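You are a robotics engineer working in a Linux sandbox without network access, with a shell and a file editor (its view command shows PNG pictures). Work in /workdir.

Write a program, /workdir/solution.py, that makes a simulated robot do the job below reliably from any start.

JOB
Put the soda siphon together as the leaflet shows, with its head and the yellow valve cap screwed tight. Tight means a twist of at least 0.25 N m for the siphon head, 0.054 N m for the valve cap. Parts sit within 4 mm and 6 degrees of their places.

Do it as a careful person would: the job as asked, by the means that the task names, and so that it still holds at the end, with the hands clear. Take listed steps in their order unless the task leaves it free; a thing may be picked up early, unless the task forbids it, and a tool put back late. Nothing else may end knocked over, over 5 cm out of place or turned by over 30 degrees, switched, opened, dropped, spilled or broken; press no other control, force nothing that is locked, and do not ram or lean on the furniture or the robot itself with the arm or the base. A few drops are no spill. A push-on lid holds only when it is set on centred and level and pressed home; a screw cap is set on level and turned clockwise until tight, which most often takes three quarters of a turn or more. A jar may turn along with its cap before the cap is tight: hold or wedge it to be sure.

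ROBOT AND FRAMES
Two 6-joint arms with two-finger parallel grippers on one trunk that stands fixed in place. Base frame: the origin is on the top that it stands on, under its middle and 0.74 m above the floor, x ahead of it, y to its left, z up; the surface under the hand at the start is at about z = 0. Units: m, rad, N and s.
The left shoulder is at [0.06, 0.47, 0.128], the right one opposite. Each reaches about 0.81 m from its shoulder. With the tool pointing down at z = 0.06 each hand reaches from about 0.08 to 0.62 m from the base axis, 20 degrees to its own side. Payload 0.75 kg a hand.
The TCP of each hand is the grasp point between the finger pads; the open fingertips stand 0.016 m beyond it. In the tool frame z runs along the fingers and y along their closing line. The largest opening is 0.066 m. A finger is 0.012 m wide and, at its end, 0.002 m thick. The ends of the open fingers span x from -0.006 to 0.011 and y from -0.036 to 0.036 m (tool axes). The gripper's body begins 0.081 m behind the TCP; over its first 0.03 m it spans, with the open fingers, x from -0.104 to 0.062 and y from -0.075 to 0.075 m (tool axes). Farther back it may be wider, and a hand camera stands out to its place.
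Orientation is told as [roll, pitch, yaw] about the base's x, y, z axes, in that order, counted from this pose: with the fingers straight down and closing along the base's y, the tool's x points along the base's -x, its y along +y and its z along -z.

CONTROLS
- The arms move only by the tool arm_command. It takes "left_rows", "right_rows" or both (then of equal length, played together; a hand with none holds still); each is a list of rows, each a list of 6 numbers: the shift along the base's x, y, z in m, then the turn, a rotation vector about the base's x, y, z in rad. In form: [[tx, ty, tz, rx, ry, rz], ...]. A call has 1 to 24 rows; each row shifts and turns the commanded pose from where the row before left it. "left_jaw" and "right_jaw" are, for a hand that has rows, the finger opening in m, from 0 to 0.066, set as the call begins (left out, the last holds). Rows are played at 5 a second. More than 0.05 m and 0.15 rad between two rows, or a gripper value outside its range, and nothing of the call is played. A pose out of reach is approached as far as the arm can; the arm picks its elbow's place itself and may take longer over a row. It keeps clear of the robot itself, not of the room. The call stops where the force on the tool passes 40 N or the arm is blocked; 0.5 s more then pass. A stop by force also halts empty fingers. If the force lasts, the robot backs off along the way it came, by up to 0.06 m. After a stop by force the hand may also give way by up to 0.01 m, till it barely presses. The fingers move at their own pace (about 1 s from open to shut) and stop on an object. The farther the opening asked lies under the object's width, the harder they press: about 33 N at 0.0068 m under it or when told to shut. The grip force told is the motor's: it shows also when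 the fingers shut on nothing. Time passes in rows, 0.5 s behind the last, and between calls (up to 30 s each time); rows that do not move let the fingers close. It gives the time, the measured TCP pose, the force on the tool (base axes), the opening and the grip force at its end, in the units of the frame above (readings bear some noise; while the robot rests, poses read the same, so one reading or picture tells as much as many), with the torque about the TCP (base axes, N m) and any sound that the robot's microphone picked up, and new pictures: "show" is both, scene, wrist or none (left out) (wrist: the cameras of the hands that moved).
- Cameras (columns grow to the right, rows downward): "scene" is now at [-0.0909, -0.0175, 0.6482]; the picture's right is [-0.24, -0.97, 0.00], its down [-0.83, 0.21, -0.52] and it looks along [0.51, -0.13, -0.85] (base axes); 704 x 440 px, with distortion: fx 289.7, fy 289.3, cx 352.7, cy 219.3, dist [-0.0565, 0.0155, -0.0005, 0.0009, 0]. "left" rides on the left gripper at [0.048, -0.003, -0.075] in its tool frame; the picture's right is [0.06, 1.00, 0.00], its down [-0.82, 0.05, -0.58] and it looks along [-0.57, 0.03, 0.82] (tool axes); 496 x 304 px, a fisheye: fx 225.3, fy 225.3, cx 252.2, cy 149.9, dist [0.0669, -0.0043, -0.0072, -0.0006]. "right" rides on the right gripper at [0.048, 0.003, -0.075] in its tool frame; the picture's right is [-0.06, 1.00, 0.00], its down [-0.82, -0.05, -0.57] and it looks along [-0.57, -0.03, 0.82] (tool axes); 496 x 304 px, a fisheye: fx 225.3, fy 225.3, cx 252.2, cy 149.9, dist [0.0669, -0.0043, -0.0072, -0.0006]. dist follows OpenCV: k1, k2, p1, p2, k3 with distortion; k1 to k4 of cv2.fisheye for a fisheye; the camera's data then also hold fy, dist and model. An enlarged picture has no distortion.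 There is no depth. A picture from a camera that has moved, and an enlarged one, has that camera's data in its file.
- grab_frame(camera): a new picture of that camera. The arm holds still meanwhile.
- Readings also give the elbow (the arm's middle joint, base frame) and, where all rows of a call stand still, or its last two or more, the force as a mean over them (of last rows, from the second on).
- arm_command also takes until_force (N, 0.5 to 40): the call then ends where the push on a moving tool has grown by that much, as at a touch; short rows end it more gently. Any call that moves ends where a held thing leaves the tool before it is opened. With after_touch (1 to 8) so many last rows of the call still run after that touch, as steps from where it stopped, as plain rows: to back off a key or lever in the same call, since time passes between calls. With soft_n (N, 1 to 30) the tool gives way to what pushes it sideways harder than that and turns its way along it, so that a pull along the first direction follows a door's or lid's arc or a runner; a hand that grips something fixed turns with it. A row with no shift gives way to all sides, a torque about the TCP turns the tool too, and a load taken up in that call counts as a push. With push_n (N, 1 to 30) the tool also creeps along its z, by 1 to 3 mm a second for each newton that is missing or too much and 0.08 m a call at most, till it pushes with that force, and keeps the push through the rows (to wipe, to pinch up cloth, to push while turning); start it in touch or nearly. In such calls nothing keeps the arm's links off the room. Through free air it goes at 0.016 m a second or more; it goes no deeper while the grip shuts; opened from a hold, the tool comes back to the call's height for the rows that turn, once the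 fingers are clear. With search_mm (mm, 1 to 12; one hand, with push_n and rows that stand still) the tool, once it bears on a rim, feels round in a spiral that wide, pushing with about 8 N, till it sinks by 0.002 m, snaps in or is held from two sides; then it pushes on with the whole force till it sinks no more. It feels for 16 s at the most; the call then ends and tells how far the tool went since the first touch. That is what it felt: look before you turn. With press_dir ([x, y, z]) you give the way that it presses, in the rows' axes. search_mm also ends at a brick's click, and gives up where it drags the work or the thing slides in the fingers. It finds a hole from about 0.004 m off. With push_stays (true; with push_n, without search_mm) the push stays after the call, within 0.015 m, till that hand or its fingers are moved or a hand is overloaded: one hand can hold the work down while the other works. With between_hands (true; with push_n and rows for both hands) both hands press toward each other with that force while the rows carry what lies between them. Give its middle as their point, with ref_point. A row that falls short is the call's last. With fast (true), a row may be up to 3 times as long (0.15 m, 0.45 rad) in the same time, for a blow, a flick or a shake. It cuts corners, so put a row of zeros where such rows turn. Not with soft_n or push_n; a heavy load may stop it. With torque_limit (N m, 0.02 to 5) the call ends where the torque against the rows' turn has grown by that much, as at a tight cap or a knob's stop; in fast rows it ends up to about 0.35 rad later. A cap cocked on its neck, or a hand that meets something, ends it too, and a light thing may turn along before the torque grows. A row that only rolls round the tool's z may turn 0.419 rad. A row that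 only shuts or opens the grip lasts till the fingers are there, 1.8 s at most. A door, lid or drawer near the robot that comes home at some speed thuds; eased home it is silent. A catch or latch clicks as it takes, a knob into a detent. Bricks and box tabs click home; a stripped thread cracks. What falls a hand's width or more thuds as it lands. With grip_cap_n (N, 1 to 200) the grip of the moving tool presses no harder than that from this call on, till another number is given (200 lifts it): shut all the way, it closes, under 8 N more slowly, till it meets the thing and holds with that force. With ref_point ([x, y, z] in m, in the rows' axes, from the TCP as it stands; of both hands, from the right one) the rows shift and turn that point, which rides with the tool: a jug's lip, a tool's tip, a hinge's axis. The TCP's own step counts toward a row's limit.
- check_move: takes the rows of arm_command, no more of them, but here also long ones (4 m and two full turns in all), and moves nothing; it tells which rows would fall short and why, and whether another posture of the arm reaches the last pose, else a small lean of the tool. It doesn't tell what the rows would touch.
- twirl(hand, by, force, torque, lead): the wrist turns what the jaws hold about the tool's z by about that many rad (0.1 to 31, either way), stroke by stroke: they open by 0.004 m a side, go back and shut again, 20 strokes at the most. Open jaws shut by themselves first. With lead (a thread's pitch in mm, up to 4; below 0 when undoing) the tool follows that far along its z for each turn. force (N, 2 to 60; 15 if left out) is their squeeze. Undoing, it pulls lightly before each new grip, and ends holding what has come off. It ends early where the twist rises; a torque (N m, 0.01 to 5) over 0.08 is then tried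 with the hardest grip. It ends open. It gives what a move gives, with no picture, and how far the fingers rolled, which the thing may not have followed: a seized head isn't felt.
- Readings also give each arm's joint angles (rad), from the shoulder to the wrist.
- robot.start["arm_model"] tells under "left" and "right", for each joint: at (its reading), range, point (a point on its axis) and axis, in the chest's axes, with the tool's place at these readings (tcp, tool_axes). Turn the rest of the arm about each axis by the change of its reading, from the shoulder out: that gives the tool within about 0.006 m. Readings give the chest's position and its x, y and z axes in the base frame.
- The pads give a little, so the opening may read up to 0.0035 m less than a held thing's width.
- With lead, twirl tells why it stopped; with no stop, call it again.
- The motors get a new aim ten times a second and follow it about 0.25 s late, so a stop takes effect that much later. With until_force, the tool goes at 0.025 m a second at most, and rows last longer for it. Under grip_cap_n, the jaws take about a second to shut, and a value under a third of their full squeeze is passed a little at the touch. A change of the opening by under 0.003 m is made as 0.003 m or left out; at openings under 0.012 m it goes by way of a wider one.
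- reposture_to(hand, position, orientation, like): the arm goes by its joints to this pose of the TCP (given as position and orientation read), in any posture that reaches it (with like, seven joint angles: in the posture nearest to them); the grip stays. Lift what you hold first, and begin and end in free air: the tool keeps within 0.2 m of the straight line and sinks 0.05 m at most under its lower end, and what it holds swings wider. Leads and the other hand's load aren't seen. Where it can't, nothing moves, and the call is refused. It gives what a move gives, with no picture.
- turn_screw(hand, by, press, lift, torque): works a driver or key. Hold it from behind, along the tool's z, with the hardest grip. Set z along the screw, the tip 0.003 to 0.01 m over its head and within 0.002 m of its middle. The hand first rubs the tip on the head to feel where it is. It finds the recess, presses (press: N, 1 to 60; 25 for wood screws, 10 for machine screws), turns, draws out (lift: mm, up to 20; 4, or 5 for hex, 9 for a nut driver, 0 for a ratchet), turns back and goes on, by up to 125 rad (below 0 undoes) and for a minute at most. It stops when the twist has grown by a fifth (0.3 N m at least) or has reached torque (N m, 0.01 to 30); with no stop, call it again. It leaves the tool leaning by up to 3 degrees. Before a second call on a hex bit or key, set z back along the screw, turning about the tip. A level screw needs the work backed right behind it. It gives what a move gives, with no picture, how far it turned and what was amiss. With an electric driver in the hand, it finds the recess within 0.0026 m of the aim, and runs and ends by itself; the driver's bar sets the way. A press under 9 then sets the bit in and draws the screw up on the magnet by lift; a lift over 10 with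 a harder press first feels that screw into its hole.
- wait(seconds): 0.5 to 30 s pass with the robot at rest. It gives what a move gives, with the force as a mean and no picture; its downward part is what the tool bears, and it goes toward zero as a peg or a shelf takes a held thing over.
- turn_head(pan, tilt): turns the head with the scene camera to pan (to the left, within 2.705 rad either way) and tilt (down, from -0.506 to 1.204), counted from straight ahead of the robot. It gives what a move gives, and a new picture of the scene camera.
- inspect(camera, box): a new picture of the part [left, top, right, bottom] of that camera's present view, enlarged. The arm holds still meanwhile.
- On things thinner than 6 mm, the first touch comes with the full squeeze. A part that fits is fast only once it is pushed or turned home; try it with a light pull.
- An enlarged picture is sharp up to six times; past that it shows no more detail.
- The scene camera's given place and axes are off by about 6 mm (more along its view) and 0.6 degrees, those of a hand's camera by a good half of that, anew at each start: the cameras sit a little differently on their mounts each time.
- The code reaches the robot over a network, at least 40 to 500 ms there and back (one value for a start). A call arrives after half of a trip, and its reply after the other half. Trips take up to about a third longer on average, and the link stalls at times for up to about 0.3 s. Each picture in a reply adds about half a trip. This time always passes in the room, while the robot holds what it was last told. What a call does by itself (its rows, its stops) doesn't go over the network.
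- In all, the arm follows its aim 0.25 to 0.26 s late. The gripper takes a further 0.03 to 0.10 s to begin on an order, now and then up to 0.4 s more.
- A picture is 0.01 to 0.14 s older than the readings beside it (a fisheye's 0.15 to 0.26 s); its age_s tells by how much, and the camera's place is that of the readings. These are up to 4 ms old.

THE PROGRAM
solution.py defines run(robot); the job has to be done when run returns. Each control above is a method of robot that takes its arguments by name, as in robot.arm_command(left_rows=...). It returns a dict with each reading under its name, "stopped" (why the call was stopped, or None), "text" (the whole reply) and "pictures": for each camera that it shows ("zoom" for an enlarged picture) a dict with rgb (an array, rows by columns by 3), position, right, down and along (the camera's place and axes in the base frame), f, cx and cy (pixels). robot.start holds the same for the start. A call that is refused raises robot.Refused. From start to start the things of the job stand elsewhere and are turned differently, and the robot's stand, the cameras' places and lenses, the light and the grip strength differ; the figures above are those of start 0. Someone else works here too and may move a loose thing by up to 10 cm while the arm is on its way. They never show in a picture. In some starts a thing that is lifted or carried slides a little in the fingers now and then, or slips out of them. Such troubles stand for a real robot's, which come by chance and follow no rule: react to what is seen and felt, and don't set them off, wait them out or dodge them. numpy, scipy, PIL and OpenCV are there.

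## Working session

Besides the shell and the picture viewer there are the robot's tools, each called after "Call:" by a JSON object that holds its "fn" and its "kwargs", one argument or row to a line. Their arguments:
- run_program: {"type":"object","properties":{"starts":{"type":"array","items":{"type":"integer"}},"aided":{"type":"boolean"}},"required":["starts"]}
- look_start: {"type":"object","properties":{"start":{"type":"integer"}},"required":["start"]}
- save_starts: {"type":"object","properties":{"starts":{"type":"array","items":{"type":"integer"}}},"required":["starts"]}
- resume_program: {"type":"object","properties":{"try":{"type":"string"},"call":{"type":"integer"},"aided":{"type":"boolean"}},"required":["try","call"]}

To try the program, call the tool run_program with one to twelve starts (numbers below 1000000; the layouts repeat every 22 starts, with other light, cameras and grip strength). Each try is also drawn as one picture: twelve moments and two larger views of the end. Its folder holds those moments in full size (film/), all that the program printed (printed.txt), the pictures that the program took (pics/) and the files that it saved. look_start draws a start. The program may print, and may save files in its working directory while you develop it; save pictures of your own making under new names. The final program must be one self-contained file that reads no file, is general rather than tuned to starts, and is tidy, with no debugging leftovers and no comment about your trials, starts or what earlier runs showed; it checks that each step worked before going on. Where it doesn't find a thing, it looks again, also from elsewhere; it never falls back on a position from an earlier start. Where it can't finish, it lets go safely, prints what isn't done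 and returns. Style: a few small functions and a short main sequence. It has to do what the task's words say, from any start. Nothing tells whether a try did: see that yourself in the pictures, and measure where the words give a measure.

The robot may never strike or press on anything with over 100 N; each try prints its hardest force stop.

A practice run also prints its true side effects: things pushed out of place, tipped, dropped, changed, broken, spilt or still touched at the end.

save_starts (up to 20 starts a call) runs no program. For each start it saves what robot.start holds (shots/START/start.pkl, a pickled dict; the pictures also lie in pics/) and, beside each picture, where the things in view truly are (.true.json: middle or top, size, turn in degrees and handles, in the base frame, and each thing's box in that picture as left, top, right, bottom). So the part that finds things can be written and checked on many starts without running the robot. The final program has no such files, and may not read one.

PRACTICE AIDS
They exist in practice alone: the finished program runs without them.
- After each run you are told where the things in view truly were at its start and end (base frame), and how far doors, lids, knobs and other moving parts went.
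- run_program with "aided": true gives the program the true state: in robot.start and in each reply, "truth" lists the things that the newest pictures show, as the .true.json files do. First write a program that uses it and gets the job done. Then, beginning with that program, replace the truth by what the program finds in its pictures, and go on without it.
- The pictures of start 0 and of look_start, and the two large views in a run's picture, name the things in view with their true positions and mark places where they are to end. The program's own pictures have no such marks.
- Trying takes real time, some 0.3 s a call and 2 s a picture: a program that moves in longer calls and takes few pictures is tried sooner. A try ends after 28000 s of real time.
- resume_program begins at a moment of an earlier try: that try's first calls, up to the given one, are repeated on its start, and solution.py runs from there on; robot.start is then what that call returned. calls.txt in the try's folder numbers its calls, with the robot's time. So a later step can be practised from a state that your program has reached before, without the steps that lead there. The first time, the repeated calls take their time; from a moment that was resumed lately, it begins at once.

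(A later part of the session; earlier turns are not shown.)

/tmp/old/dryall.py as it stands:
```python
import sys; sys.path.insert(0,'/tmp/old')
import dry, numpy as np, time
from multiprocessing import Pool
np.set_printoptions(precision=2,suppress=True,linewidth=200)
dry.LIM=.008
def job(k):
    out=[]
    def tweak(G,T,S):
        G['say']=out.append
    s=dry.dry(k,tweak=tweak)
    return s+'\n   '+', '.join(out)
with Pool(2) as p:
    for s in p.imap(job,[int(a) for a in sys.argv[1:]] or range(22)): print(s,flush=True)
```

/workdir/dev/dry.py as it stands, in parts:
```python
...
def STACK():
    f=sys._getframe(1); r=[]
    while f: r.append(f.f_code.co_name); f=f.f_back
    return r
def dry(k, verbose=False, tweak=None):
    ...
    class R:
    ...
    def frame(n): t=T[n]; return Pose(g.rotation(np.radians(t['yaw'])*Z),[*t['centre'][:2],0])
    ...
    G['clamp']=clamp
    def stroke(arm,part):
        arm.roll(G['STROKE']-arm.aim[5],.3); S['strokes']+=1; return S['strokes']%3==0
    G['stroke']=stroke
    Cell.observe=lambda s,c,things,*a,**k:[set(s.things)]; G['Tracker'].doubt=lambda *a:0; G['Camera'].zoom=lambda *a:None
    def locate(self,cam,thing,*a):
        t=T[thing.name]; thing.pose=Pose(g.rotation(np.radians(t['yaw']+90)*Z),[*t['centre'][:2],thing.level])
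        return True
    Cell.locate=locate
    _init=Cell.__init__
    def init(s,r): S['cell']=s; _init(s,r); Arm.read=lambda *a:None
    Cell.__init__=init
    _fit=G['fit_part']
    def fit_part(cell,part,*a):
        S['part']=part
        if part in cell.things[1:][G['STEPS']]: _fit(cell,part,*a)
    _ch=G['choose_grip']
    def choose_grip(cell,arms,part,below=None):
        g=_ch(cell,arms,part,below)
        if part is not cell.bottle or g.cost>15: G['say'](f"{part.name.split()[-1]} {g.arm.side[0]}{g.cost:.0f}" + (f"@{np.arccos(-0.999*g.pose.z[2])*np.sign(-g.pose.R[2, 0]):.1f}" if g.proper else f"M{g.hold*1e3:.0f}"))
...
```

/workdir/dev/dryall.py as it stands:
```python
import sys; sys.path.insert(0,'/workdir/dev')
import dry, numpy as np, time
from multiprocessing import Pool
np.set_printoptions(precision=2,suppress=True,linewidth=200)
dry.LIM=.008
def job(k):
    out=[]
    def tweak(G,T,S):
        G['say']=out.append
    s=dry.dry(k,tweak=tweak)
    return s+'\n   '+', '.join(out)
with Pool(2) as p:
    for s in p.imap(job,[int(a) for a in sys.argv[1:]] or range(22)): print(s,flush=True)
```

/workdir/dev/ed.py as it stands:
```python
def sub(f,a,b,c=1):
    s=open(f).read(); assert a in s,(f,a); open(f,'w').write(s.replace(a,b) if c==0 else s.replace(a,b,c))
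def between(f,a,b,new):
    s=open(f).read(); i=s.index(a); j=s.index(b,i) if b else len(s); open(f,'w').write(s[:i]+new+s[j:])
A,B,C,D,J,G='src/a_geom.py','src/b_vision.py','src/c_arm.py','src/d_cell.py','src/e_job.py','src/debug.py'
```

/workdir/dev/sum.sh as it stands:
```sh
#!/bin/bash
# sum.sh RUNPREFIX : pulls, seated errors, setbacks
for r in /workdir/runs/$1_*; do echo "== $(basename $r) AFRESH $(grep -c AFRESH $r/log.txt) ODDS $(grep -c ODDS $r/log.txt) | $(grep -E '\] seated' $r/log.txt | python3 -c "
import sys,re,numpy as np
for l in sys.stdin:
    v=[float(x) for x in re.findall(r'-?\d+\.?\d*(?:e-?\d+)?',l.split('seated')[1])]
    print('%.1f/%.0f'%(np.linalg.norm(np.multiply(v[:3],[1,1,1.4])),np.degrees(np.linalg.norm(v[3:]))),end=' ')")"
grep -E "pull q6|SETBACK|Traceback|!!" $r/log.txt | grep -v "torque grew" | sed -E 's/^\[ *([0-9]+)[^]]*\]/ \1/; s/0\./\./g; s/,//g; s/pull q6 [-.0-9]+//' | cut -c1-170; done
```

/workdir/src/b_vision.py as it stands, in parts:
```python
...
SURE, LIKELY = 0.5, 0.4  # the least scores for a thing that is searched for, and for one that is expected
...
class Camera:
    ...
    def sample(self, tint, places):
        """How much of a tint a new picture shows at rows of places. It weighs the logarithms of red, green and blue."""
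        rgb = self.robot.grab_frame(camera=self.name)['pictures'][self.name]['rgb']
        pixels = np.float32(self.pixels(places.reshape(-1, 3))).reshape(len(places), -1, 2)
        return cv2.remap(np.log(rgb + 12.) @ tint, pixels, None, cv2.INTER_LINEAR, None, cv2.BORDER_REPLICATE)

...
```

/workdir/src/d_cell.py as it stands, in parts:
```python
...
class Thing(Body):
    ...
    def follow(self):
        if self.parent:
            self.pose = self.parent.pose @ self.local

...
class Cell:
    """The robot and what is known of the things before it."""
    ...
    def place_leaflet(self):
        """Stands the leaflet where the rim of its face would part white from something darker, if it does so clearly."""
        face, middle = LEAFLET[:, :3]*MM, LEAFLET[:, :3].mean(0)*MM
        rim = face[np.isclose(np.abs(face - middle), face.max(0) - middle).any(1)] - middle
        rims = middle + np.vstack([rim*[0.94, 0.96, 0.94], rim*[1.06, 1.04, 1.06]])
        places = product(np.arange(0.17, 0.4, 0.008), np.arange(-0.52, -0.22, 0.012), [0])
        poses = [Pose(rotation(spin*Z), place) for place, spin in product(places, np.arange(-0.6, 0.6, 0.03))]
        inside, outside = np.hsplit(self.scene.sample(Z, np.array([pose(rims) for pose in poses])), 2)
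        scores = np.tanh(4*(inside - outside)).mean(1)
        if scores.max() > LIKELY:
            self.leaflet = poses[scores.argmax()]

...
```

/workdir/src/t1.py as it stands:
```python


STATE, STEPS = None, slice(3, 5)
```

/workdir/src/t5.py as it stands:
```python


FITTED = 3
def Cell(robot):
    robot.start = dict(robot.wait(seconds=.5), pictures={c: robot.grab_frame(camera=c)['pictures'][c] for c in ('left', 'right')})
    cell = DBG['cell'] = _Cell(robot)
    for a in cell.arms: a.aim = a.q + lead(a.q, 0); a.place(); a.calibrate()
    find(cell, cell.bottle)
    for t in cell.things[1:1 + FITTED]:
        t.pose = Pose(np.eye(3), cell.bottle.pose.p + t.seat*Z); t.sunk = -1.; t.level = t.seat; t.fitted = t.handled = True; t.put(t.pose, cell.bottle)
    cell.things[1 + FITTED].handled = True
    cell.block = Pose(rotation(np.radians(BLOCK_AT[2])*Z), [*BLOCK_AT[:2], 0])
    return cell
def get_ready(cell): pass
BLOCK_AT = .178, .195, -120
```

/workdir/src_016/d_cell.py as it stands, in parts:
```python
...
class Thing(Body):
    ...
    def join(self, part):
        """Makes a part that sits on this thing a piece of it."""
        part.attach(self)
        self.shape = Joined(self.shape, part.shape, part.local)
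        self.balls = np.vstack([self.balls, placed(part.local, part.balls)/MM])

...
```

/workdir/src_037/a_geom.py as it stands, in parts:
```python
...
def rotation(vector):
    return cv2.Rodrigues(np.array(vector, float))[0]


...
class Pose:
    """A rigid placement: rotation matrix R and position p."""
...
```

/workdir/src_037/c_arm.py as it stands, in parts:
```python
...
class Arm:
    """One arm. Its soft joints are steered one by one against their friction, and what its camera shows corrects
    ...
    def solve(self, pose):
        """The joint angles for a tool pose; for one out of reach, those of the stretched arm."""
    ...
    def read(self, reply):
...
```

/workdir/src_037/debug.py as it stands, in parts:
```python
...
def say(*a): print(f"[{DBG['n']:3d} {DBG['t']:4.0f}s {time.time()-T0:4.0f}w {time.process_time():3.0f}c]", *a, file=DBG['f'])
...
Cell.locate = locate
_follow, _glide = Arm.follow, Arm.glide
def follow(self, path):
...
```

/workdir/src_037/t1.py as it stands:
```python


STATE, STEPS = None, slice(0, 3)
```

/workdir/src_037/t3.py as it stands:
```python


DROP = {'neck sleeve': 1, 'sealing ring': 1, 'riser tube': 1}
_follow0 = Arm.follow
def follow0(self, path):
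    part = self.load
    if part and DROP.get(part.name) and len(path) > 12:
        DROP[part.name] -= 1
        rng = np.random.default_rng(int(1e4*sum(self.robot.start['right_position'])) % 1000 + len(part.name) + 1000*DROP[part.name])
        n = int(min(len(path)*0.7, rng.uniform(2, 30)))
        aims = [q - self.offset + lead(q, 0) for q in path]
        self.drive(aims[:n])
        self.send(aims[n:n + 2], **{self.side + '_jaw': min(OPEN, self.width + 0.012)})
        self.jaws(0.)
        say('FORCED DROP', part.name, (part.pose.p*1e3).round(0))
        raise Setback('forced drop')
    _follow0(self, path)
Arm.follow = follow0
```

```bash
cd /workdir && export OMP_NUM_THREADS=1 OPENBLAS_NUM_THREADS=1 && cat > /tmp/e3.py <<'EOF'
exec(open('/workdir/dev/ed.py').read())
sub(D, "self.scene.sample(Z, np.array", "self.scene.sample((-0.5, 0, 1), np.array")
sub(D, """np.tanh(4*(inside - outside)).mean(1)
        if scores.max() > LIKELY:""", """np.tanh(8*(inside - outside)).mean(1)
        if scores.max() > 0.6:""")
sub('dev/dry.py', "    Cell.locate=locate\n", "    Cell.locate=locate\n    def place_leaflet(s): s.leaflet=frame('leaflet')@Pose(g.rotation(np.pi/2*Z))@Pose(p=(-.092+G.get('LERR',0),0,0))\n    Cell.place_leaflet=place_leaflet\n")
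sub(G, "_follow, _glide = Arm.follow, Arm.glide", "_leaf = Cell.place_leaflet\ndef place_leaflet(self): _leaf(self); say('  leaflet', (self.leaflet([.092, 0, 0])*1e3).round(), np.degrees(np.arctan2(self.leaflet.R[1, 0], self.leaflet.R[0, 0])).round() - 90)\nCell.place_leaflet = place_leaflet\n_follow, _glide = Arm.follow, Arm.glide")
EOF
python3 /tmp/e3.py && cat > dev/dryleaf.py <<'EOF'
"""dry run that also prints the hand directions chosen for watching and holding"""
import sys; sys.path.insert(0,'/workdir/dev')
import dry, numpy as np
from multiprocessing import Pool
np.set_printoptions(precision=2,suppress=True,linewidth=200)
dry.LIM=.008
if sys.argv[1]!='src': dry.SRC=''.join(open(f'/workdir/{sys.argv[1]}/{n}.py').read() for n in ('a_geom','b_vision','c_arm','d_cell','e_job'))
def job(k):
    out=[]
    def tweak(G,T,S):
        G['say']=lambda s: out.append(s.split()[1]); Cell=G['Cell']; tr=Cell.travel
        def travel(s,arm,goal):
            st=dry.STACK()[1:4]
            if {'watch','hold_bottle','set_on'}&set(st[:2]): out.append(f"{st[0][0]}{arm.side[0]}{np.degrees(np.arctan2(-goal.R[1,0]+goal.z[1],-goal.R[0,0]+goal.z[0])):.0f}")
            tr(s,arm,goal)
        Cell.travel=travel
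        if 'FAST' in sys.argv: Cell.route=lambda s,arm,end,o: np.linspace(arm.joints,end,40); G['gaps0']=G['gaps']; Cell.travel=lambda s,arm,goal: (out.append(f"{dry.STACK()[1][0]}{arm.side[0]}{np.degrees(np.arctan2(-goal.R[1,0]+goal.z[1],-goal.R[0,0]+goal.z[0])):.0f}") if {'watch','hold_bottle','set_on'}&set(dry.STACK()[1:3]) else 0, arm.follow(arm.solve(goal)[None]))
    s=dry.dry(k,tweak=tweak)
    return (f'{k}: ' if 'FAST' in sys.argv else s+'\n   ')+' '.join(out[:34])
with Pool(2) as p:
    for s in p.imap(job,[int(a) for a in sys.argv[2:] if a!='FAST'] or range(22)): print(s,flush=True)
EOF
time python3 dev/dryleaf.py src FAST > /tmp/new.txt 2>&1; python3 dev/dryleaf.py src_037 FAST > /tmp/old.txt 2>&1; paste -d'\n' /tmp/old.txt /tmp/new.txt | cut -c1-200
```

```text
multiprocessing.pool.RemoteTraceback: 
multiprocessing.pool.RemoteTraceback: 
"""
"""
Traceback (most recent call last):
Traceback (most recent call last):
  File "/workdir/dev/dryleaf.py", line 18, in job
  File "/workdir/dev/dryleaf.py", line 18, in job
    s=dry.dry(k,tweak=tweak)
  File "/workdir/dev/dry.py", line 109, in dry
  File "/workdir/dev/dry.py", line 109, in dry
    s=f"{k}: t{S['t']:.0f} cpu {time.process_time()-t0:.0f} route {S['c']:.0f} bottle moved {np.round(b*1e3)} {msgs} "+' '.join(f'{n}:{len(v)}/{np.mean(v)*1e3:.0f}/{max(v)*1e3:.0f}' for n,v in S.get('
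KeyError: 'c'
KeyError: 'c'
"""
"""


The above exception was the direct cause of the following exception:
The above exception was the direct cause of the following exception:


Traceback (most recent call last):
Traceback (most recent call last):
  File "/workdir/dev/dryleaf.py", line 21, in <module>
  File "/workdir/dev/dryleaf.py", line 21, in <module>
    for s in p.imap(job,[int(a) for a in sys.argv[2:] if a!='FAST'] or range(22)): print(s,flush=True)
KeyError: 'c'
KeyError: 'c'
real	0m7.041s
user	0m13.777s
sys	0m0.083s
```

```bash
cd /workdir && export OMP_NUM_THREADS=1 OPENBLAS_NUM_THREADS=1 && sed -i "s/route {S\['c'\]:.0f}/route {S.get('c',0):.0f}/" dev/dry.py && time python3 dev/dryleaf.py src FAST > /tmp/new.txt 2>&1; python3 dev/dryleaf.py src_037 FAST > /tmp/old.txt 2>&1; python3 - <<'EOF'
for a,b in zip(open('/tmp/old.txt'),open('/tmp/new.txt')):
    if a==b: print('same',a.strip()[:190])
    else: print('OLD ',a.strip()[:190]); print('NEW ',b.strip()[:190])
EOF
```

```text
OLD  0: l0@0.6 sl-80 wr30 l3@0.6 sl-80 wr30 l0@1.1 sl-90 wr20 r2@0.0 sr-130 wl-140 gl-99 r4@0.0 sr-130 wl-140 gl-119
NEW  0: l0@0.6 sl-80 wr30 l3@0.6 sl-80 wr30 l0@1.1 sl-90 wr20 r2@0.0 sr-130 wl-140 gl-99 r4@0.0 sr-130 wl-140 gl-139
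OLD  1: l0@0.6 sl-80 wr30 l3@0.6 sl-90 wr30 l0@1.1 sl-100 wr20 r2@0.0 sr-130 wl-140 gl-113 r4@0.0 sr-130 wl-140 gl-133
NEW  1: l0@0.6 sl-80 wr30 l3@0.6 sl-90 wr30 l0@1.1 sl-100 wr20 r2@0.0 sr-130 wl-140 gl-113 r4@0.0 sr-130 wl-140 gl-143
OLD  2: l0@0.6 sl-90 wr30 l3@0.5 sl-90 wr70 l0@1.0 sl-90 wr30 r2@0.0 sr-120 wl-150 gl-149 r22M9 r25@0.0 sr-120 wl-150 gl-149
NEW  2: l0@0.6 sl-90 wr150 l3@0.5 sl-90 wr150 l0@1.0 sl-90 wr150 r2@0.0 sr-120 wl-150 gl-149 r22M9 r25@0.0 sr-120 wl-150 gl-149
OLD  3: l0@0.6 sl-80 wr30 l3@0.5 sl-80 wr70 l0@1.0 sl-90 wr30 r2@0.0 sr-120 wl-150 gl-139 r4@0.0 sr-120 wl-150 gl-139
NEW  3: l0@0.6 sl-80 wr30 l3@0.5 sl-80 wr70 l0@1.0 sl-90 wr150 r2@0.0 sr-120 wl-150 gl-149 r4@0.0 sr-120 wl-150 gl-149
OLD  4: l0@0.6 sl-110 wr140 l3@0.5 sl-110 wr130 l0@0.9 sl-80 wr40 r3@0.6 gl-150 r3@0.6 sr30 wl-150 gl-120 r3@-0.0 gl-130 r4@0.0 sr-120 wl-150 gl-140
NEW  4: l0@0.6 sl-110 wr140 l3@0.5 sl-110 wr130 l0@0.9 sl-80 wr40 r3@0.6 gl-160 r3@0.6 sr30 wl-150 gl-120 r3@-0.0 gl-150 r4@0.0 sr-120 wl-150 gl-150
OLD  5: l0@0.7 sl-80 wr20 l3@0.7 sl-80 wr20 l0@1.2 sl-100 wr10 r2@0.0 sr-130 wl-130 gl-104 r4@0.0 sr-130 wl-130 gl-114
NEW  5: l0@0.7 sl-80 wr20 l3@0.7 sl-80 wr20 l0@1.2 sl-100 wr150 r2@0.0 sr-130 wl-140 gl-104 r4@0.0 sr-130 wl-140 gl-134
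OLD  6: l0@0.6 sl-70 wr40 l3@0.5 sl-70 wr60 l0@1.0 sl-90 wr30 r2@0.0 sr-130 wl-140 gl-106 r7@0.0 sr-130 wl-140 gl-136
NEW  6: l0@0.6 sl-70 wr40 l3@0.5 sl-70 wr60 l0@1.0 sl-90 wr30 r2@0.0 sr-130 wl-140 gl-146 r7@0.0 sr-130 wl-140 gl-146
OLD  7: l1@0.6 sl-120 wr130 l3@0.5 sl-120 wr90 l0@0.9 sl-90 wr150 r3@0.6 sr50 wl-160 gl-155 r3@-0.0 gl-155 r4@0.0 sr-120 wl-150 gl-145
NEW  7: l1@0.6 sl-120 wr130 l3@0.5 sl-120 wr90 l0@0.9 sl-90 wr150 r3@0.6 sr50 wl-160 gl-155 r3@-0.0 gl-155 r4@0.0 sr-120 wl-150 gl-155
OLD  8: l0@0.6 sl-90 wr160 l3@0.6 sl-100 wr150 l0@1.1 sl-100 wr160 r2@0.0 sr-120 wl-150 gl-143 r4@0.0 sr-120 wl-150 gl-143
NEW  8: l0@0.6 sl-90 wr30 l3@0.6 sl-100 wr140 l0@1.1 sl-100 wr150 r2@0.0 sr-120 wl-150 gl-153 r4@0.0 sr-120 wl-150 gl-153
OLD  9: l0@0.7 sl-80 wr20 l3@0.7 sl-80 wr20 l0@1.2 sl-100 wr10 r2@0.0 sr-130 wl-130 gl-108 r8@0.0 sr-130 wl-130 gl-88
NEW  9: l0@0.7 sl-80 wr20 l3@0.7 sl-80 wr20 l0@1.2 sl-100 wr160 r2@0.0 sr-130 wl-140 gl-98 r8@0.0 sr-130 wl-140 gl-138
OLD  10: l0@0.6 sl-80 wr30 l3@0.6 sl-80 wr30 l0@1.2 sl-100 wr160 r2@0.0 sr-120 wl-140 gl-134 r7@0.0 sr-120 wl-140 gl-134
NEW  10: l0@0.6 sl-80 wr30 l3@0.6 sl-80 wr30 l0@1.2 sl-100 wr150 r2@0.0 sr-120 wl-140 gl-144 r5@0.0 sr-120 wl-140 gl-144
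OLD  11: l1@0.6 sl-80 wr30 l3@0.6 sl-90 wr20 l0@1.1 sl-90 wr20 r2@0.0 sr-130 wl-140 gl-94 r4@0.0 sr-130 wl-140 gl-124
NEW  11: l1@0.6 sl-80 wr30 l3@0.6 sl-90 wr20 l0@1.1 sl-90 wr20 r2@0.0 sr-130 wl-140 gl-94 r4@0.0 sr-130 wl-140 gl-144
OLD  12: l0@0.6 sl-70 wr40 l3@0.5 sl-70 wr70 l0@1.0 sl-70 wr30 r2@0.0 sr-120 wl-150 gl-151 r4@0.0 sr-120 wl-150 gl-141
NEW  12: l0@0.6 sl-70 wr40 l3@0.5 sl-70 wr70 l0@1.0 sl-70 wr30 r2@0.0 sr-120 wl-150 gl-151 r4@0.0 sr-120 wl-150 gl-151
OLD  13: l0@0.6 sl-90 wr40 l3@0.5 sl-100 wr70 l0@0.9 sl-80 wr30 r3@0.6 sr30 wl-140 gl-112 r3@0.0 gl-132 r7@0.0 sr-120 wl-140 gl-132
NEW  13: l0@0.6 sl-90 wr40 l3@0.5 sl-100 wr70 l0@0.9 sl-80 wr30 r3@0.6 sr30 wl-140 gl-112 r3@0.0 gl-142 r7@0.0 sr-130 wl-140 gl-142
OLD  14: l0@0.6 sl-90 wr160 l3@0.6 sl-90 wr160 l0@1.1 sl-100 wr160 r6@0.0 gl-144 r3@0.0 sr-120 wl-150 gl-104 r22M9 r40M9 r42@0.6 sr70 wl-150 r11@-0.0 gl-144
NEW  14: l0@0.6 sl-90 wr160 l3@0.6 sl-90 wr160 l0@1.1 sl-100 wr160 r6@0.0 gl-154 r3@0.0 sr-120 wl-150 gl-154 r22M9 r40M9 r42@0.6 sr90 wl-150 r11@0.0 gl-154
OLD  15: l0@0.6 sl-90 wr30 l3@0.5 sl-70 wr70 l0@1.0 sl-90 wr30 r2@0.0 sr-120 wl-150 gl-144 r4@0.0 sr-120 wl-150 gl-144
NEW  15: l0@0.6 sl-90 wr30 l3@0.5 sl-70 wr70 l0@1.0 sl-90 wr30 r2@0.0 sr-120 wl-150 gl-154 r4@0.0 sr-120 wl-150 gl-154
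OLD  16: l0@0.6 sl-70 wr40 l3@0.5 sl-80 wr80 l0@1.0 sl-100 wr150 r2@0.0 sr-120 wl-150 gl-145 r4@0.0 sr-120 wl-150 gl-145
NEW  16: l0@0.6 sl-70 wr40 l3@0.5 sl-80 wr80 l0@1.0 sl-100 wr150 r2@0.0 sr-120 wl-150 gl-155 r4@0.0 sr-120 wl-150 gl-155
OLD  17: l0@0.6 sl-80 wr30 l3@0.6 sl-80 wr30 l0@1.1 sl-90 wr20 r2@0.0 sr-130 wl-140 gl-98 r5@0.0 sr-130 wl-140 gl-128
NEW  17: l0@0.6 sl-80 wr30 l3@0.6 sl-80 wr30 l0@1.1 sl-90 wr20 r2@0.0 sr-130 wl-140 gl-148 r5@0.0 sr-130 wl-140 gl-148
OLD  18: l0@0.6 sl-80 wr30 l3@0.5 sl-80 wr70 l0@1.0 sl-90 wr30 r2@0.0 sr-120 wl-140 gl-140 r29M9 r47M9 r49@0.6 sr70 wl-140 r75@0.0 gl-140
NEW  18: l0@0.6 sl-80 wr30 l3@0.5 sl-80 wr70 l0@1.0 sl-90 wr150 r2@0.0 sr-120 wl-140 gl-150 r23M9 r41M9 r47@0.6 sr70 wl-140 r75@0.0 gl-150
OLD  19: l0@0.6 sl-80 wr30 l3@0.6 sl-100 wr140 l0@1.1 sl-100 wr140 r8@0.0 sr-120 wl-140 gl-133 r4@0.0 sr-120 wl-140 gl-133
NEW  19: l0@0.6 sl-80 wr30 l3@0.6 sl-100 wr150 l0@1.1 sl-100 wr150 r2@0.0 sr-120 wl-140 gl-153 r4@0.0 sr-120 wl-140 gl-143
OLD  20: l1@0.8 sl-70 wr20 l3@0.7 sl-80 wr20 l0@1.3 sl-100 wr10 r3@0.0 gl-117 r2@0.0 sr-120 wl-140 gl-107 r4@0.0 sr-120 wl-140 gl-127
NEW  20: l1@0.8 sl-70 wr20 l3@0.7 sl-80 wr20 l0@1.3 sl-100 wr150 r3@0.0 gl-137 r2@0.0 sr-130 wl-140 gl-97 r4@0.0 sr-130 wl-140 gl-137
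OLD  21: l0@0.6 sl-50 wr60 l3@0.5 sl-40 wr80 l0@0.9 sl-70 wr50 r3@0.6 sr30 wl-150 gl-120 r3@0.0 gl-150 r4@0.0 sr-120 wl-150 gl-150
NEW  21: l0@0.6 sl-50 wr60 l3@0.5 sl-40 wr80 l0@0.9 sl-70 wr50 r3@0.6 sr30 wl-150 gl-120 r3@0.0 gl-160 r4@0.0 sr-120 wl-150 gl-150
real	1m50.048s
user	3m31.835s
sys	0m1.924s
```

```bash
cd /workdir && export OMP_NUM_THREADS=1 OPENBLAS_NUM_THREADS=1 && sed -i "s/G.get('LERR',0)/float(__import__('os').environ.get('LERR',0))/" dev/dry.py && time LERR=0.02 timeout 570 python3 dev/dryall.py 8 17 9 18 15 2 2>&1 | cut -c1-300
```

```text
8: t365 cpu 77 route 54 bottle moved [-0. -0.] [] sleeve:46/162/310 ring:52/137/283 tube:37/311/468 head:44/150/285 cap:77/147/311
   sleeve l0@0.6, ring l3@0.6, tube l0@1.1, head r2@0.0, cap r4@0.0
17: t385 cpu 77 route 54 bottle moved [-0. -0.] [] sleeve:52/157/302 ring:48/142/279 tube:39/314/471 head:64/134/288 cap:69/162/316
   sleeve l0@0.6, ring l3@0.6, tube l0@1.1, head r2@0.0, cap r5@0.0
9: t397 cpu 78 route 54 bottle moved [ 0. -0.] [] sleeve:54/156/302 ring:53/138/278 tube:37/322/476 head:69/119/285 cap:68/163/315
   sleeve l0@0.7, ring l3@0.7, tube l0@1.2, head r2@0.0, cap r8@0.0
18: t492 cpu 106 route 72 bottle moved [0. 0.] ['Setback: the valve cap has to be taken anew.', 'Setback: the valve cap has to be taken anew.'] sleeve:52/152/302 ring:52/141/278 tube:41/309/477 head:48/138/284 cap:170/133/324
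   sleeve l0@0.6, ring l3@0.5, tube l0@1.0, head r2@0.0, cap r23M9, cap r41M9, cap r47@0.6, cap r75@0.0
15: t382 cpu 82 route 57 bottle moved [ 0. -0.] [] sleeve:47/163/302 ring:54/137/270 tube:40/311/473 head:40/167/291 cap:74/167/315
   sleeve l0@0.6, ring l3@0.5, tube l0@1.0, head r2@0.0, cap r4@0.0
2: t399 cpu 89 route 63 bottle moved [-0. -0.] ['Setback: the valve cap has to be taken anew.'] sleeve:51/155/302 ring:54/141/276 tube:42/318/476 head:49/130/282 cap:82/135/314
   sleeve l0@0.6, ring l3@0.5, tube l0@1.0, head r2@0.0, cap r22M9, cap r25@0.0
real	4m34.572s
user	8m28.224s
sys	0m1.210s
```

```bash
cd /workdir && ./build.sh src/e_job.py src/t1.py src/debug.py src/t5.py
```

```text
1750 solution.py
```

Call:
{"fn": "resume_program", "kwargs": {
  "try": "037_start806",
  "call": 474
}}

```text
start 806: the program ran to its end; ended at 1570 s after 461 calls; force stops 0; side effects: none; picture: runs/040_start806/film.png
truly, at the start (base frame, m): siphon bottle middle [0.118, -0.08, 0.111], turned -74.0 degrees; neck sleeve middle [0.213, 0.255, 0.034], turned -120.0 degrees; sealing ring middle [0.178, 0.195, 0.035], turned -120.0 degrees; riser tube middle [0.143, 0.134, 0.108], turned -120.0 degrees; siphon head middle [0.102, -0.209, 0.036], turned -97.0 degrees; valve cap middle [0.126, -0.345, 0.009], turned -55.0 degrees; leaflet middle [0.39, -0.359, 0.133], turned -73.0 degrees
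truly, at the end (base frame, m): siphon bottle middle [0.121, -0.066, 0.111], turned -79.0 degrees; siphon head middle [0.119, -0.067, 0.241], turned -70.0 degrees; valve cap middle [0.121, -0.066, 0.275], turned 123.0 degrees; leaflet middle [0.39, -0.359, 0.133], turned -72.0 degrees; drying block middle [0.178, 0.195, 0.017], turned -120.0 degrees
```

```bash
cd /workdir; grep -E "grip |SETBACK|leaflet|seated|pull q6|!!" runs/040_start806/log.txt | grep -v "torque grew" | sed -E 's/^\[ *([0-9]+)[^]]*\]/\1/; s/  +/ /g' | cut -c1-200; sed -i "s/^DROP = .*/DROP = {'siphon head': 1, 'valve cap': 1}/" src/t3.py && ./build.sh src/e_job.py src/t1.py src/t3.py src/debug.py; mkdir -p src_041 && cp src/*.py src_041/
```

```text
25 leaflet [ 393. -358. 0.] -71.0
44 grip siphon head r3@1.4 up [ 0.33 -0.92 -0.21]
147 grip siphon head r3@-0.0 up [0. 0. 1.]
264 pull q6 1.328 [-0.07, 0.37, 0.47, 0.53, 0.55] True
272 seated [-0.27 -0.21 0.4 ] [-0. -0.01 -0. ]
272 grip valve cap r20@0.0 up [0. 0. 1.]
295 !! arm_command None ["right hand out of reach, approached as far as the arm can: row 1 (row 1: the arm would meet the robot's body; short by 0.004 m and 0.0 rad)"]
297 !! arm_command None ["right hand out of reach, approached as far as the arm can: row 1 (row 1: the arm would meet the robot's body; short by 0.004 m and 0.0 rad)"]
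298 !! arm_command None ["right hand out of reach, approached as far as the arm can: row 1 (row 1: the arm would meet the robot's body; short by 0.004 m and 0.0 rad)"]
299 !! arm_command None ["right hand out of reach, approached as far as the arm can: row 1 (row 1: the arm would meet the robot's body; short by 0.004 m and 0.0 rad)"]
300 !! arm_command None ["right hand out of reach, approached as far as the arm can: row 1 (row 1: the arm would meet the robot's body; short by 0.003 m and 0.0 rad)"]
301 !! arm_command None ["right hand out of reach, approached as far as the arm can: row 1 (row 1: the arm would meet the robot's body; short by 0.004 m and 0.0 rad)"]
304 !! arm_command None ["right hand out of reach, approached as far as the arm can: row 1 (row 1: the arm would meet the robot's body; short by 0.003 m and 0.0 rad)"]
305 !! arm_command None ["right hand out of reach, approached as far as the arm can: row 1 (row 1: the arm would meet the robot's body; short by 0.004 m and 0.0 rad)"]
307 !! arm_command None ["right hand out of reach, approached as far as the arm can: row 1 (row 1: the arm would meet the robot's body; short by 0.004 m and 0.0 rad)"]
447 pull q6 -0.241 [-0.03, 0.09, 0.09, 0.1, 0.11, 0.17, 0.14, 0.13, 0.16, 0.14, 0.15] True
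455 seated [-0.34 -0.57 0.18] [ 0. 0. -0.]
1753 solution.py
```

Call:
{"fn": "run_program", "kwargs": {
  "starts": [820,821,822,823,824,825,826,827]
}}

```text
start 820: the program ran to its end; ended at 1612 s after 754 calls; force stops 0; side effects: none; picture: runs/041_start820/film.png
truly, at the start (base frame, m): siphon bottle middle [0.178, -0.054, 0.111], turned -76.0 degrees; neck sleeve middle [0.145, 0.258, 0.034], turned -60.0 degrees; sealing ring middle [0.181, 0.198, 0.035], turned -60.0 degrees; riser tube middle [0.216, 0.138, 0.108], turned -60.0 degrees; siphon head middle [0.147, -0.192, 0.036], turned -67.0 degrees; valve cap middle [0.051, -0.318, 0.009], turned -54.0 degrees; leaflet middle [0.405, -0.352, 0.133], turned -87.0 degrees; drying block middle [0.181, 0.198, 0.017], turned -60.0 degrees
truly, at the end (base frame, m): siphon bottle middle [0.177, -0.068, 0.111], turned -75.0 degrees; neck sleeve middle [0.145, 0.258, 0.034], turned -60.0 degrees; sealing ring middle [0.181, 0.198, 0.035], turned -60.0 degrees; riser tube middle [0.216, 0.138, 0.108], turned -60.0 degrees; siphon head middle [0.176, -0.068, 0.241], turned -66.0 degrees; valve cap middle [0.177, -0.068, 0.275], turned 70.0 degrees; leaflet middle [0.405, -0.352, 0.133], turned -87.0 degrees; drying block middle [0.181, 0.198, 0.017], turned -60.0 degrees
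Setback: forced drop.
Setback: forced drop.
Setback: the valve cap has to be taken anew.

start 821: the program ran to its end; ended at 1572 s after 813 calls; force stops 0; side effects: none; picture: runs/041_start821/film.png
truly, at the start (base frame, m): siphon bottle middle [0.121, -0.024, 0.111], turned -115.0 degrees; neck sleeve middle [0.026, 0.245, 0.034], turned -99.0 degrees; sealing ring middle [0.015, 0.176, 0.035], turned -99.0 degrees; riser tube middle [0.004, 0.107, 0.108], turned -99.0 degrees; siphon head middle [0.076, -0.207, 0.036], turned -100.0 degrees; valve cap middle [0.086, -0.272, 0.009], turned -117.0 degrees; leaflet middle [0.395, -0.38, 0.133], turned -76.0 degrees; drying block middle [0.015, 0.176, 0.017], turned -99.0 degrees
truly, at the end (base frame, m): siphon bottle middle [0.135, -0.058, 0.111], turned -120.0 degrees; neck sleeve middle [0.026, 0.245, 0.034], turned -99.0 degrees; sealing ring middle [0.015, 0.176, 0.035], turned -99.0 degrees; riser tube middle [0.004, 0.107, 0.108], turned -99.0 degrees; siphon head middle [0.136, -0.058, 0.241], turned 94.0 degrees; valve cap middle [0.135, -0.058, 0.275], turned 162.0 degrees; leaflet middle [0.395, -0.38, 0.133], turned -76.0 degrees
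Setback: forced drop.
Setback: the siphon head is not where it was seen.
Setback: the right arm was stopped (stopped in row 7 (right hand): the held thing left the tool; the commanded pose is now the measured one).
Setback: the siphon head does not go down into its place.
Setback: forced drop.

start 822: the program ran to its end; ended at 1630 s after 1064 calls; force stops 0; side effects: none; picture: runs/041_start822/film.png
truly, at the start (base frame, m): siphon bottle middle [0.122, -0.07, 0.111], turned -63.0 degrees; neck sleeve middle [0.183, 0.194, 0.034], turned -113.0 degrees; sealing ring middle [0.156, 0.13, 0.035], turned -113.0 degrees; riser tube middle [0.128, 0.066, 0.108], turned -113.0 degrees; siphon head middle [0.031, -0.217, 0.036], turned -61.0 degrees; valve cap middle [-0.013, -0.309, 0.009], turned -82.0 degrees; leaflet middle [0.322, -0.354, 0.133], turned -85.0 degrees
truly, at the end (base frame, m): siphon bottle middle [0.122, -0.071, 0.111], turned -79.0 degrees; neck sleeve middle [0.183, 0.194, 0.034], turned -113.0 degrees; sealing ring middle [0.156, 0.13, 0.035], turned -113.0 degrees; riser tube middle [0.128, 0.066, 0.108], turned -113.0 degrees; siphon head middle [0.123, -0.07, 0.241], turned 124.0 degrees; valve cap middle [0.122, -0.071, 0.275], turned -116.0 degrees; leaflet middle [0.326, -0.354, 0.133], turned -85.0 degrees; drying block middle [0.156, 0.13, 0.017], turned -113.0 degrees
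Setback: forced drop.
Setback: forced drop.
Setback: the fingers missed the valve cap.
Setback: the hand does not get to the valve cap.
Setback: the fingers missed the valve cap.
Setback: the hand does not get to the valve cap.
Setback: the hand does not get to the valve cap.
Setback: the fingers missed the valve cap.
Setback: the valve cap has to be taken anew.

start 823: the program ran to its end; ended at 1358 s after 688 calls; force stops 0; side effects: none; picture: runs/041_start823/film.png
truly, at the start (base frame, m): siphon bottle middle [0.165, -0.108, 0.111], turned -108.0 degrees; neck sleeve middle [0.248, 0.162, 0.034], turned -102.0 degrees; sealing ring middle [0.233, 0.093, 0.035], turned -102.0 degrees; riser tube middle [0.218, 0.025, 0.108], turned -102.0 degrees; siphon head middle [0.138, -0.254, 0.036], turned -87.0 degrees; valve cap middle [0.073, -0.32, 0.009], turned -97.0 degrees; leaflet middle [0.389, -0.307, 0.133], turned -91.0 degrees
truly, at the end (base frame, m): siphon bottle middle [0.127, -0.051, 0.111], turned -105.0 degrees; neck sleeve middle [0.248, 0.162, 0.034], turned -102.0 degrees; sealing ring middle [0.233, 0.093, 0.035], turned -102.0 degrees; riser tube middle [0.218, 0.025, 0.108], turned -102.0 degrees; siphon head middle [0.128, -0.049, 0.242], turned 148.0 degrees; valve cap middle [0.127, -0.051, 0.275], turned 48.0 degrees; leaflet middle [0.389, -0.307, 0.133], turned -91.0 degrees; drying block middle [0.233, 0.093, 0.017], turned -102.0 degrees
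Setback: the right arm was stopped (stopped in row 11 (right hand): the held thing left the tool; the commanded pose is now the measured one).
Setback: the valve cap is not where it was seen.
Setback: forced drop.

start 824: the program ran to its end; ended at 1497 s after 762 calls; force stops 0; side effects: none; picture: runs/041_start824/film.png
truly, at the start (base frame, m): siphon bottle middle [0.137, -0.098, 0.111], turned -84.0 degrees; neck sleeve middle [0.142, 0.174, 0.034], turned -82.0 degrees; sealing ring middle [0.152, 0.104, 0.035], turned -82.0 degrees; riser tube middle [0.162, 0.035, 0.108], turned -82.0 degrees; siphon head middle [0.021, -0.239, 0.036], turned -62.0 degrees; valve cap middle [0.199, -0.371, 0.009], turned -101.0 degrees; leaflet middle [0.36, -0.336, 0.133], turned -79.0 degrees
truly, at the end (base frame, m): siphon bottle middle [0.133, -0.103, 0.111], turned -77.0 degrees; neck sleeve middle [0.142, 0.174, 0.034], turned -82.0 degrees; sealing ring middle [0.152, 0.104, 0.035], turned -82.0 degrees; riser tube middle [0.162, 0.035, 0.108], turned -82.0 degrees; siphon head middle [0.134, -0.104, 0.242], turned 27.0 degrees; valve cap middle [0.133, -0.103, 0.275], turned 135.0 degrees; leaflet middle [0.364, -0.336, 0.133], turned -80.0 degrees; drying block middle [0.152, 0.104, 0.017], turned -82.0 degrees
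Setback: forced drop.
Setback: forced drop.
Setback: the hand does not get to the valve cap.
Setback: the valve cap has to be taken anew.

start 825: the program ran to its end; ended at 1357 s after 712 calls; force stops 0; side effects: none; picture: runs/041_start825/film.png
truly, at the start (base frame, m): siphon bottle middle [0.194, -0.068, 0.111], turned -94.0 degrees; neck sleeve middle [0.075, 0.234, 0.034], turned -88.0 degrees; sealing ring middle [0.077, 0.164, 0.035], turned -88.0 degrees; riser tube middle [0.079, 0.095, 0.108], turned -88.0 degrees; siphon head middle [0.132, -0.255, 0.036], turned -63.0 degrees; valve cap middle [0.015, -0.207, 0.009], turned -67.0 degrees; leaflet middle [0.394, -0.335, 0.133], turned -92.0 degrees
truly, at the end (base frame, m): siphon bottle middle [0.19, -0.063, 0.111], turned -104.0 degrees; neck sleeve middle [0.075, 0.234, 0.034], turned -88.0 degrees; sealing ring middle [0.077, 0.164, 0.035], turned -88.0 degrees; riser tube middle [0.079, 0.095, 0.108], turned -88.0 degrees; siphon head middle [0.191, -0.063, 0.241], turned 115.0 degrees; valve cap middle [0.19, -0.063, 0.275], turned -126.0 degrees; leaflet middle [0.394, -0.335, 0.133], turned -92.0 degrees; drying block middle [0.077, 0.164, 0.017], turned -88.0 degrees
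Setback: forced drop.
Setback: the siphon head is not where it was seen.
Setback: the right arm was stopped (stopped in row 1 (right hand): the held thing left the tool; the commanded pose is now the measured one).
Setback: the siphon head is not where it was seen.
Setback: forced drop.
Setback: the valve cap has to be taken anew.

start 826: the program ran to its end; ended at 1493 s after 727 calls; force stops 0; side effects: none; picture: runs/041_start826/film.png
truly, at the start (base frame, m): siphon bottle middle [0.15, -0.047, 0.111], turned -71.0 degrees; neck sleeve middle [0.087, 0.264, 0.034], turned -60.0 degrees; sealing ring middle [0.122, 0.204, 0.035], turned -60.0 degrees; riser tube middle [0.157, 0.143, 0.108], turned -60.0 degrees; siphon head middle [0.08, -0.24, 0.036], turned -61.0 degrees; valve cap middle [-0.03, -0.291, 0.009], turned -69.0 degrees; leaflet middle [0.381, -0.34, 0.133], turned -96.0 degrees
truly, at the end (base frame, m): siphon bottle middle [0.15, -0.045, 0.111], turned -77.0 degrees; neck sleeve middle [0.087, 0.264, 0.034], turned -60.0 degrees; sealing ring middle [0.122, 0.204, 0.035], turned -60.0 degrees; riser tube middle [0.157, 0.143, 0.108], turned -60.0 degrees; siphon head middle [0.149, -0.046, 0.241], turned -35.0 degrees; valve cap middle [0.15, -0.045, 0.275], turned 132.0 degrees; leaflet middle [0.381, -0.34, 0.133], turned -96.0 degrees; drying block middle [0.122, 0.204, 0.017], turned -60.0 degrees
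Setback: forced drop.
Setback: forced drop.
Setback: the valve cap is not where it was seen.

start 827: the program ran to its end; ended at 1471 s after 827 calls; force stops 0; side effects: none; picture: runs/041_start827/film.png
truly, at the start (base frame, m): siphon bottle middle [0.204, -0.001, 0.111], turned -122.0 degrees; neck sleeve middle [0.159, 0.25, 0.034], turned -127.0 degrees; sealing ring middle [0.116, 0.195, 0.035], turned -127.0 degrees; riser tube middle [0.074, 0.139, 0.108], turned -127.0 degrees; siphon head middle [0.185, -0.209, 0.036], turned -50.0 degrees; valve cap middle [0.119, -0.331, 0.009], turned -61.0 degrees; drying block middle [0.116, 0.195, 0.017], turned -127.0 degrees; leaflet middle [0.394, -0.349, 0.133], turned -80.0 degrees
truly, at the end (base frame, m): siphon bottle middle [0.182, -0.063, 0.111], turned -134.0 degrees; neck sleeve middle [0.159, 0.25, 0.034], turned -127.0 degrees; sealing ring middle [0.116, 0.195, 0.035], turned -127.0 degrees; riser tube middle [0.074, 0.139, 0.108], turned -127.0 degrees; siphon head middle [0.181, -0.064, 0.241], turned -50.0 degrees; valve cap middle [0.182, -0.063, 0.275], turned -82.0 degrees; leaflet middle [0.394, -0.349, 0.133], turned -80.0 degrees; drying block middle [0.116, 0.195, 0.017], turned -127.0 degrees
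Setback: forced drop.
Setback: the valve cap is not where it was seen.
Setback: forced drop.
Setback: the valve cap has to be taken anew.
```

```bash
cd /workdir; for k in 821 822 823 824 825; do echo "== $k"; grep -E "grip |SETBACK|leaflet|FORCED|pull q6|seated" runs/041_start$k/log.txt | sed -E 's/^\[ *([0-9]+)[^]]*\]/\1/; s/  +/ /g; s/stopped in row//; s/; the commanded.*//' | cut -c1-130 | awk '!/leaflet/ || !s++'; done; dev/sum.sh 041 | grep -E "==|True|False" | cut -c1-150
```

```text
== 821
17 leaflet [ 388. -381. 0.] -78.0
32 grip siphon head r3@0.6 up [0. 0. 1.]
73 FORCED DROP siphon head [ 101. -207. 38.]
73 SETBACK forced drop
77 SETBACK the siphon head is not where it was seen
90 SETBACK the right arm was stopped ( 7 (right hand): the held thing left the tool
126 grip siphon head r4@-1.8 up [-0.2 0.96 -0.21]
241 SETBACK the siphon head does not go down into its place
391 grip siphon head r2@-0.0 up [0. 0. 1.]
519 pull q6 -1.580 [-0.04, 0.24, 0.27, 0.28, 0.32, 0.29, 0.36, 0.36, 0.35, 0.36, 0.4, 0.36, 0.41, 0.43, 0.52, 0.64] True
527 seated [ 0.06 -0.26 0.52] [ 0. 0. -0.]
527 grip valve cap r4@-0.0 up [0. 0. 1.]
571 FORCED DROP valve cap [ 85. -239. 37.]
571 SETBACK forced drop
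596 grip valve cap r4@-1.2 up [-1. 0. 0.]
678 grip valve cap r21@0.0 up [0. 0. 1.]
799 pull q6 -2.493 [-0.02, 0.05, 0.13, 0.11, 0.13, 0.15, 0.16, 0.12, 0.15, 0.12, 0.1, 0.14, 0.2, 0.18] True
807 seated [ 0.12 0.31 -0.03] [ 0.02 -0. -0. ]
== 822
15 leaflet [ 326. -346. 0.] -87.0
30 grip siphon head r2@-0.0 up [0. 0. 1.]
75 FORCED DROP siphon head [ 71. -202. 41.]
75 SETBACK forced drop
103 grip siphon head r3@-1.6 up [ 0.33 0.92 -0.21]
203 grip siphon head r2@0.0 up [0. 0. 1.]
345 pull q6 -2.005 [0.16, 0.31, 0.34, 0.36, 0.34, 0.34, 0.38, 0.37, 0.36, 0.39, 0.34, 0.3, 0.2, 0.13, 0.13, 0.15, 0.19, 0.39, 0.45
353 seated [-0.04 -0.08 0.54] [-0. -0. 0.]
353 grip valve cap r4@-0.0 up [0. 0. 1.]
395 FORCED DROP valve cap [ 143. -318. 90.]
395 SETBACK forced drop
420 grip valve cap r51@-1.2 up [-1. 0. 0.]
451 SETBACK the fingers missed the valve cap
468 grip valve cap r53@-1.4 up [-1. 0. 0.]
494 SETBACK the hand does not get to the valve cap
509 grip valve cap r81M9 up [-1. 0. 0.]
565 SETBACK the fingers missed the valve cap
581 grip valve cap r72M9 up [-1. 0. 0.]
621 SETBACK the hand does not get to the valve cap
637 grip valve cap r75M9 up [-1. 0. 0.]
662 SETBACK the hand does not get to the valve cap
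677 grip valve cap r84M9 up [-1. 0. 0.]
732 SETBACK the fingers missed the valve cap
747 grip valve cap r81M9 up [-1. 0. 0.]
814 SETBACK the valve cap has to be taken anew
840 grip valve cap r4@-1.2 up [-1. -0. 0.]
931 grip valve cap r9@-0.0 up [0. 0. 1.]
1049 pull q6 -0.182 [-0.03, 0.1, 0.1, 0.12, 0.07, 0.07, 0.09, 0.07, 0.13, 0.08, 0.08, 0.09, 0.1, 0.18, 0.13, 0.21] True
1057 seated [-0.32 0.09 0.15] [ 0.01 -0.01 -0. ]
== 823
15 leaflet [ 398. -310. 0.] -93.0
34 grip siphon head r2@0.0 up [0. 0. 1.]
72 SETBACK the right arm was stopped ( 11 (right hand): the held thing left the tool
101 grip siphon head r2@-0.0 up [0. 0. 1.]
294 pull q6 2.953 [0.27, 0.26, 0.29, 0.33, 0.32, 0.36, 0.38, 0.41, 0.4, 0.4] True
302 seated [-0.2 0.22 0.73] [-0. -0. -0.]
302 grip valve cap r7@-0.0 up [0. 0. 1.]
322 SETBACK the valve cap is not where it was seen
339 grip valve cap r4@0.0 up [0. 0. 1.]
377 FORCED DROP valve cap [ 157. -329. 134.]
377 SETBACK forced drop
429 grip valve cap r44@1.6 up [-1. -0. 0.]
494 grip valve cap r8@-1.2 up [-1. -0. 0.]
580 grip valve cap r57@0.0 up [0. 0. 1.]
673 pull q6 0.147 [0.02, 0.06, 0.18, 0.09, 0.15, 0.24] True
681 seated [-0.33 -0.34 0.34] [ 0.01 0. -0. ]
== 824
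15 leaflet [ 365. -350. 0.] -81.0
38 grip siphon head r2@0.0 up [0. 0. 1.]
78 FORCED DROP siphon head [ 192. -253. 179.]
78 SETBACK forced drop
107 grip siphon head r7@-1.8 up [-0.2 0.96 -0.21]
210 grip siphon head r1@-0.0 up [0. 0. 1.]
335 pull q6 2.937 [0.3, 0.32, 0.34, 0.35, 0.39, 0.37, 0.41, 0.4] True
343 seated [-0.1 0.05 0.6 ] [ 0. 0. -0.]
343 grip valve cap r5@0.0 up [0. 0. 1.]
387 FORCED DROP valve cap [ 215. -260. 231.]
387 SETBACK forced drop
413 grip valve cap r25@-1.8 up [-1. 0. 0.]
452 SETBACK the hand does not get to the valve cap
469 grip valve cap r28M9 up [-1. 0. 0.]
530 SETBACK the valve cap has to be taken anew
555 grip valve cap r8@-1.4 up [-1. 0. 0.]
643 grip valve cap r5@0.0 up [0. 0. 1.]
748 pull q6 -0.321 [0.06, 0.1, 0.11, 0.12, 0.09, 0.15, 0.2, 0.28] True
756 seated [ 0.48 0.05 -2.23] [-0.03 0.02 -0. ]
== 825
16 leaflet [ 382. -331. 0.] -92.0
34 grip siphon head r2@-0.0 up [0. 0. 1.]
75 FORCED DROP siphon head [ 137. -230. 35.]
75 SETBACK forced drop
79 SETBACK the siphon head is not where it was seen
82 SETBACK the right arm was stopped ( 1 (right hand): the held thing left the tool
86 SETBACK the siphon head is not where it was seen
136 grip siphon head r2@-0.0 up [0. 0. 1.]
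348 pull q6 -1.896 [0.12, 0.26, 0.3, 0.31, 0.33, 0.38, 0.32, 0.36, 0.39, 0.36, 0.09, 0.13, 0.26, 0.3, 0.37, 0.42, 0.38, 0.39, 0.37
356 seated [-0.16 0.03 0.65] [-0. 0. -0.]
356 grip valve cap r4@-0.0 up [0. 0. 1.]
400 FORCED DROP valve cap [ 155. -295. 80.]
400 SETBACK forced drop
425 grip valve cap r37M9 up [-1. 0. 0.]
488 SETBACK the valve cap has to be taken anew
514 grip valve cap r4@-1.2 up [-1. 0. 0.]
597 grip valve cap r68@0.0 up [0. 0. 1.]
698 pull q6 0.830 [0.03, 0.09, 0.17, 0.15, 0.19] True
706 seated [-0.38 -0.09 0.25] [-0. -0. -0.]
== 041_start820 AFRESH 13 ODDS 0 | 0.8/1 1.5/0 
 379  [.3 .3 .33 .38 .37 .39 .39 .37 .35 .38] True
 741  [-.01 .12 .12 .15 .16 .11 .14 .14 .19] True
== 041_start821 AFRESH 17 ODDS 1 | 0.8/0 0.3/1 
 519  [-.04 .24 .27 .28 .32 .29 .36 .36 .35 .36 .4 .36 .41 .43 .52 .64] True
 799  [-.02 .05 .13 .11 .13 .15 .16 .12 .15 .12 .1 .14 .2 .18] True
== 041_start822 AFRESH 43 ODDS 0 | 0.8/0 0.4/1 
 345  [.16 .31 .34 .36 .34 .34 .38 .37 .36 .39 .34 .3 .2 .13 .13 .15 .19 .39 .45 .54 .53] True
 1049  [-.03 .1 .1 .12 .07 .07 .09 .07 .13 .08 .08 .09 .1 .18 .13 .21] True
== 041_start823 AFRESH 15 ODDS 0 | 1.1/0 0.7/1 
 294  [.27 .26 .29 .33 .32 .36 .38 .41 .4 .4] True
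 673  [.02 .06 .18 .09 .15 .24] True
== 041_start824 AFRESH 18 ODDS 0 | 0.8/0 3.2/2 
 335  [.3 .32 .34 .35 .39 .37 .41 .4] True
 748  [.06 .1 .11 .12 .09 .15 .2 .28] True
== 041_start825 AFRESH 15 ODDS 0 | 0.9/0 0.5/0 
 348  [.12 .26 .3 .31 .33 .38 .32 .36 .39 .36 .09 .13 .26 .3 .37 .42 .38 .39 .37 .41 .41] True
 698  [.03 .09 .17 .15 .19] True
== 041_start826 AFRESH 12 ODDS 0 | 1.0/0 0.3/1 
 340  [.23 .28 .28 .32 .35 .11] False
 363  [-.01 .15 .2 .31 .35 .42 .4 .41 .38 .39 .37] True
 713  [.02 .16 .07 .1 .06 .1 .16 .17 .15] True
== 041_start827 AFRESH 19 ODDS 0 | 0.7/0 0.5/0 
 395  [.18 .18 .24 .23 .23 .26] False
 420  [.12 .25 .25 .31 .33 .33 .31 .33 .38 .38 .39 .34 .36 .35 .1] True
 813  [-.03 .09 .08 .15 .06 .12 .12 .1 .16 .1 .1 .11 .14 .1 .2 .13 .18] True
```

```bash
cd /workdir && ./build.sh src/e_job.py && awk 'length>130 {print FNR": "length}' solution.py; grep -n -iE "debug|say\(|pickle|open\(" solution.py; mkdir -p src_042 && cp src/*.py src_042/ && cp solution.py src_042/solution_clean.py; grep -n -A13 "def place_leaflet" solution.py
```

```text
1569 solution.py
885:    def place_leaflet(self):
886-        """Stands the leaflet where the rim of its face would part white from something darker, if it does so clearly."""
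887-        face, middle = LEAFLET[:, :3]*MM, LEAFLET[:, :3].mean(0)*MM
888-        rim = face[np.isclose(np.abs(face - middle), face.max(0) - middle).any(1)] - middle
889-        rims = middle + np.vstack([rim*[0.94, 0.96, 0.94], rim*[1.06, 1.04, 1.06]])
890-        places = product(np.arange(0.17, 0.4, 0.008), np.arange(-0.52, -0.22, 0.012), [0])
891-        poses = [Pose(rotation(spin*Z), place) for place, spin in product(places, np.arange(-0.6, 0.6, 0.03))]
892-        inside, outside = np.hsplit(self.scene.sample((-0.5, 0, 1), np.array([pose(rims) for pose in poses])), 2)
893-        scores = np.tanh(8*(inside - outside)).mean(1)
894-        if scores.max() > 0.6:
895-            self.leaflet = poses[scores.argmax()]
896-
897-    def subject(self, camera, thing):
898-        """The thing amid all that may hide it from the camera."""
```

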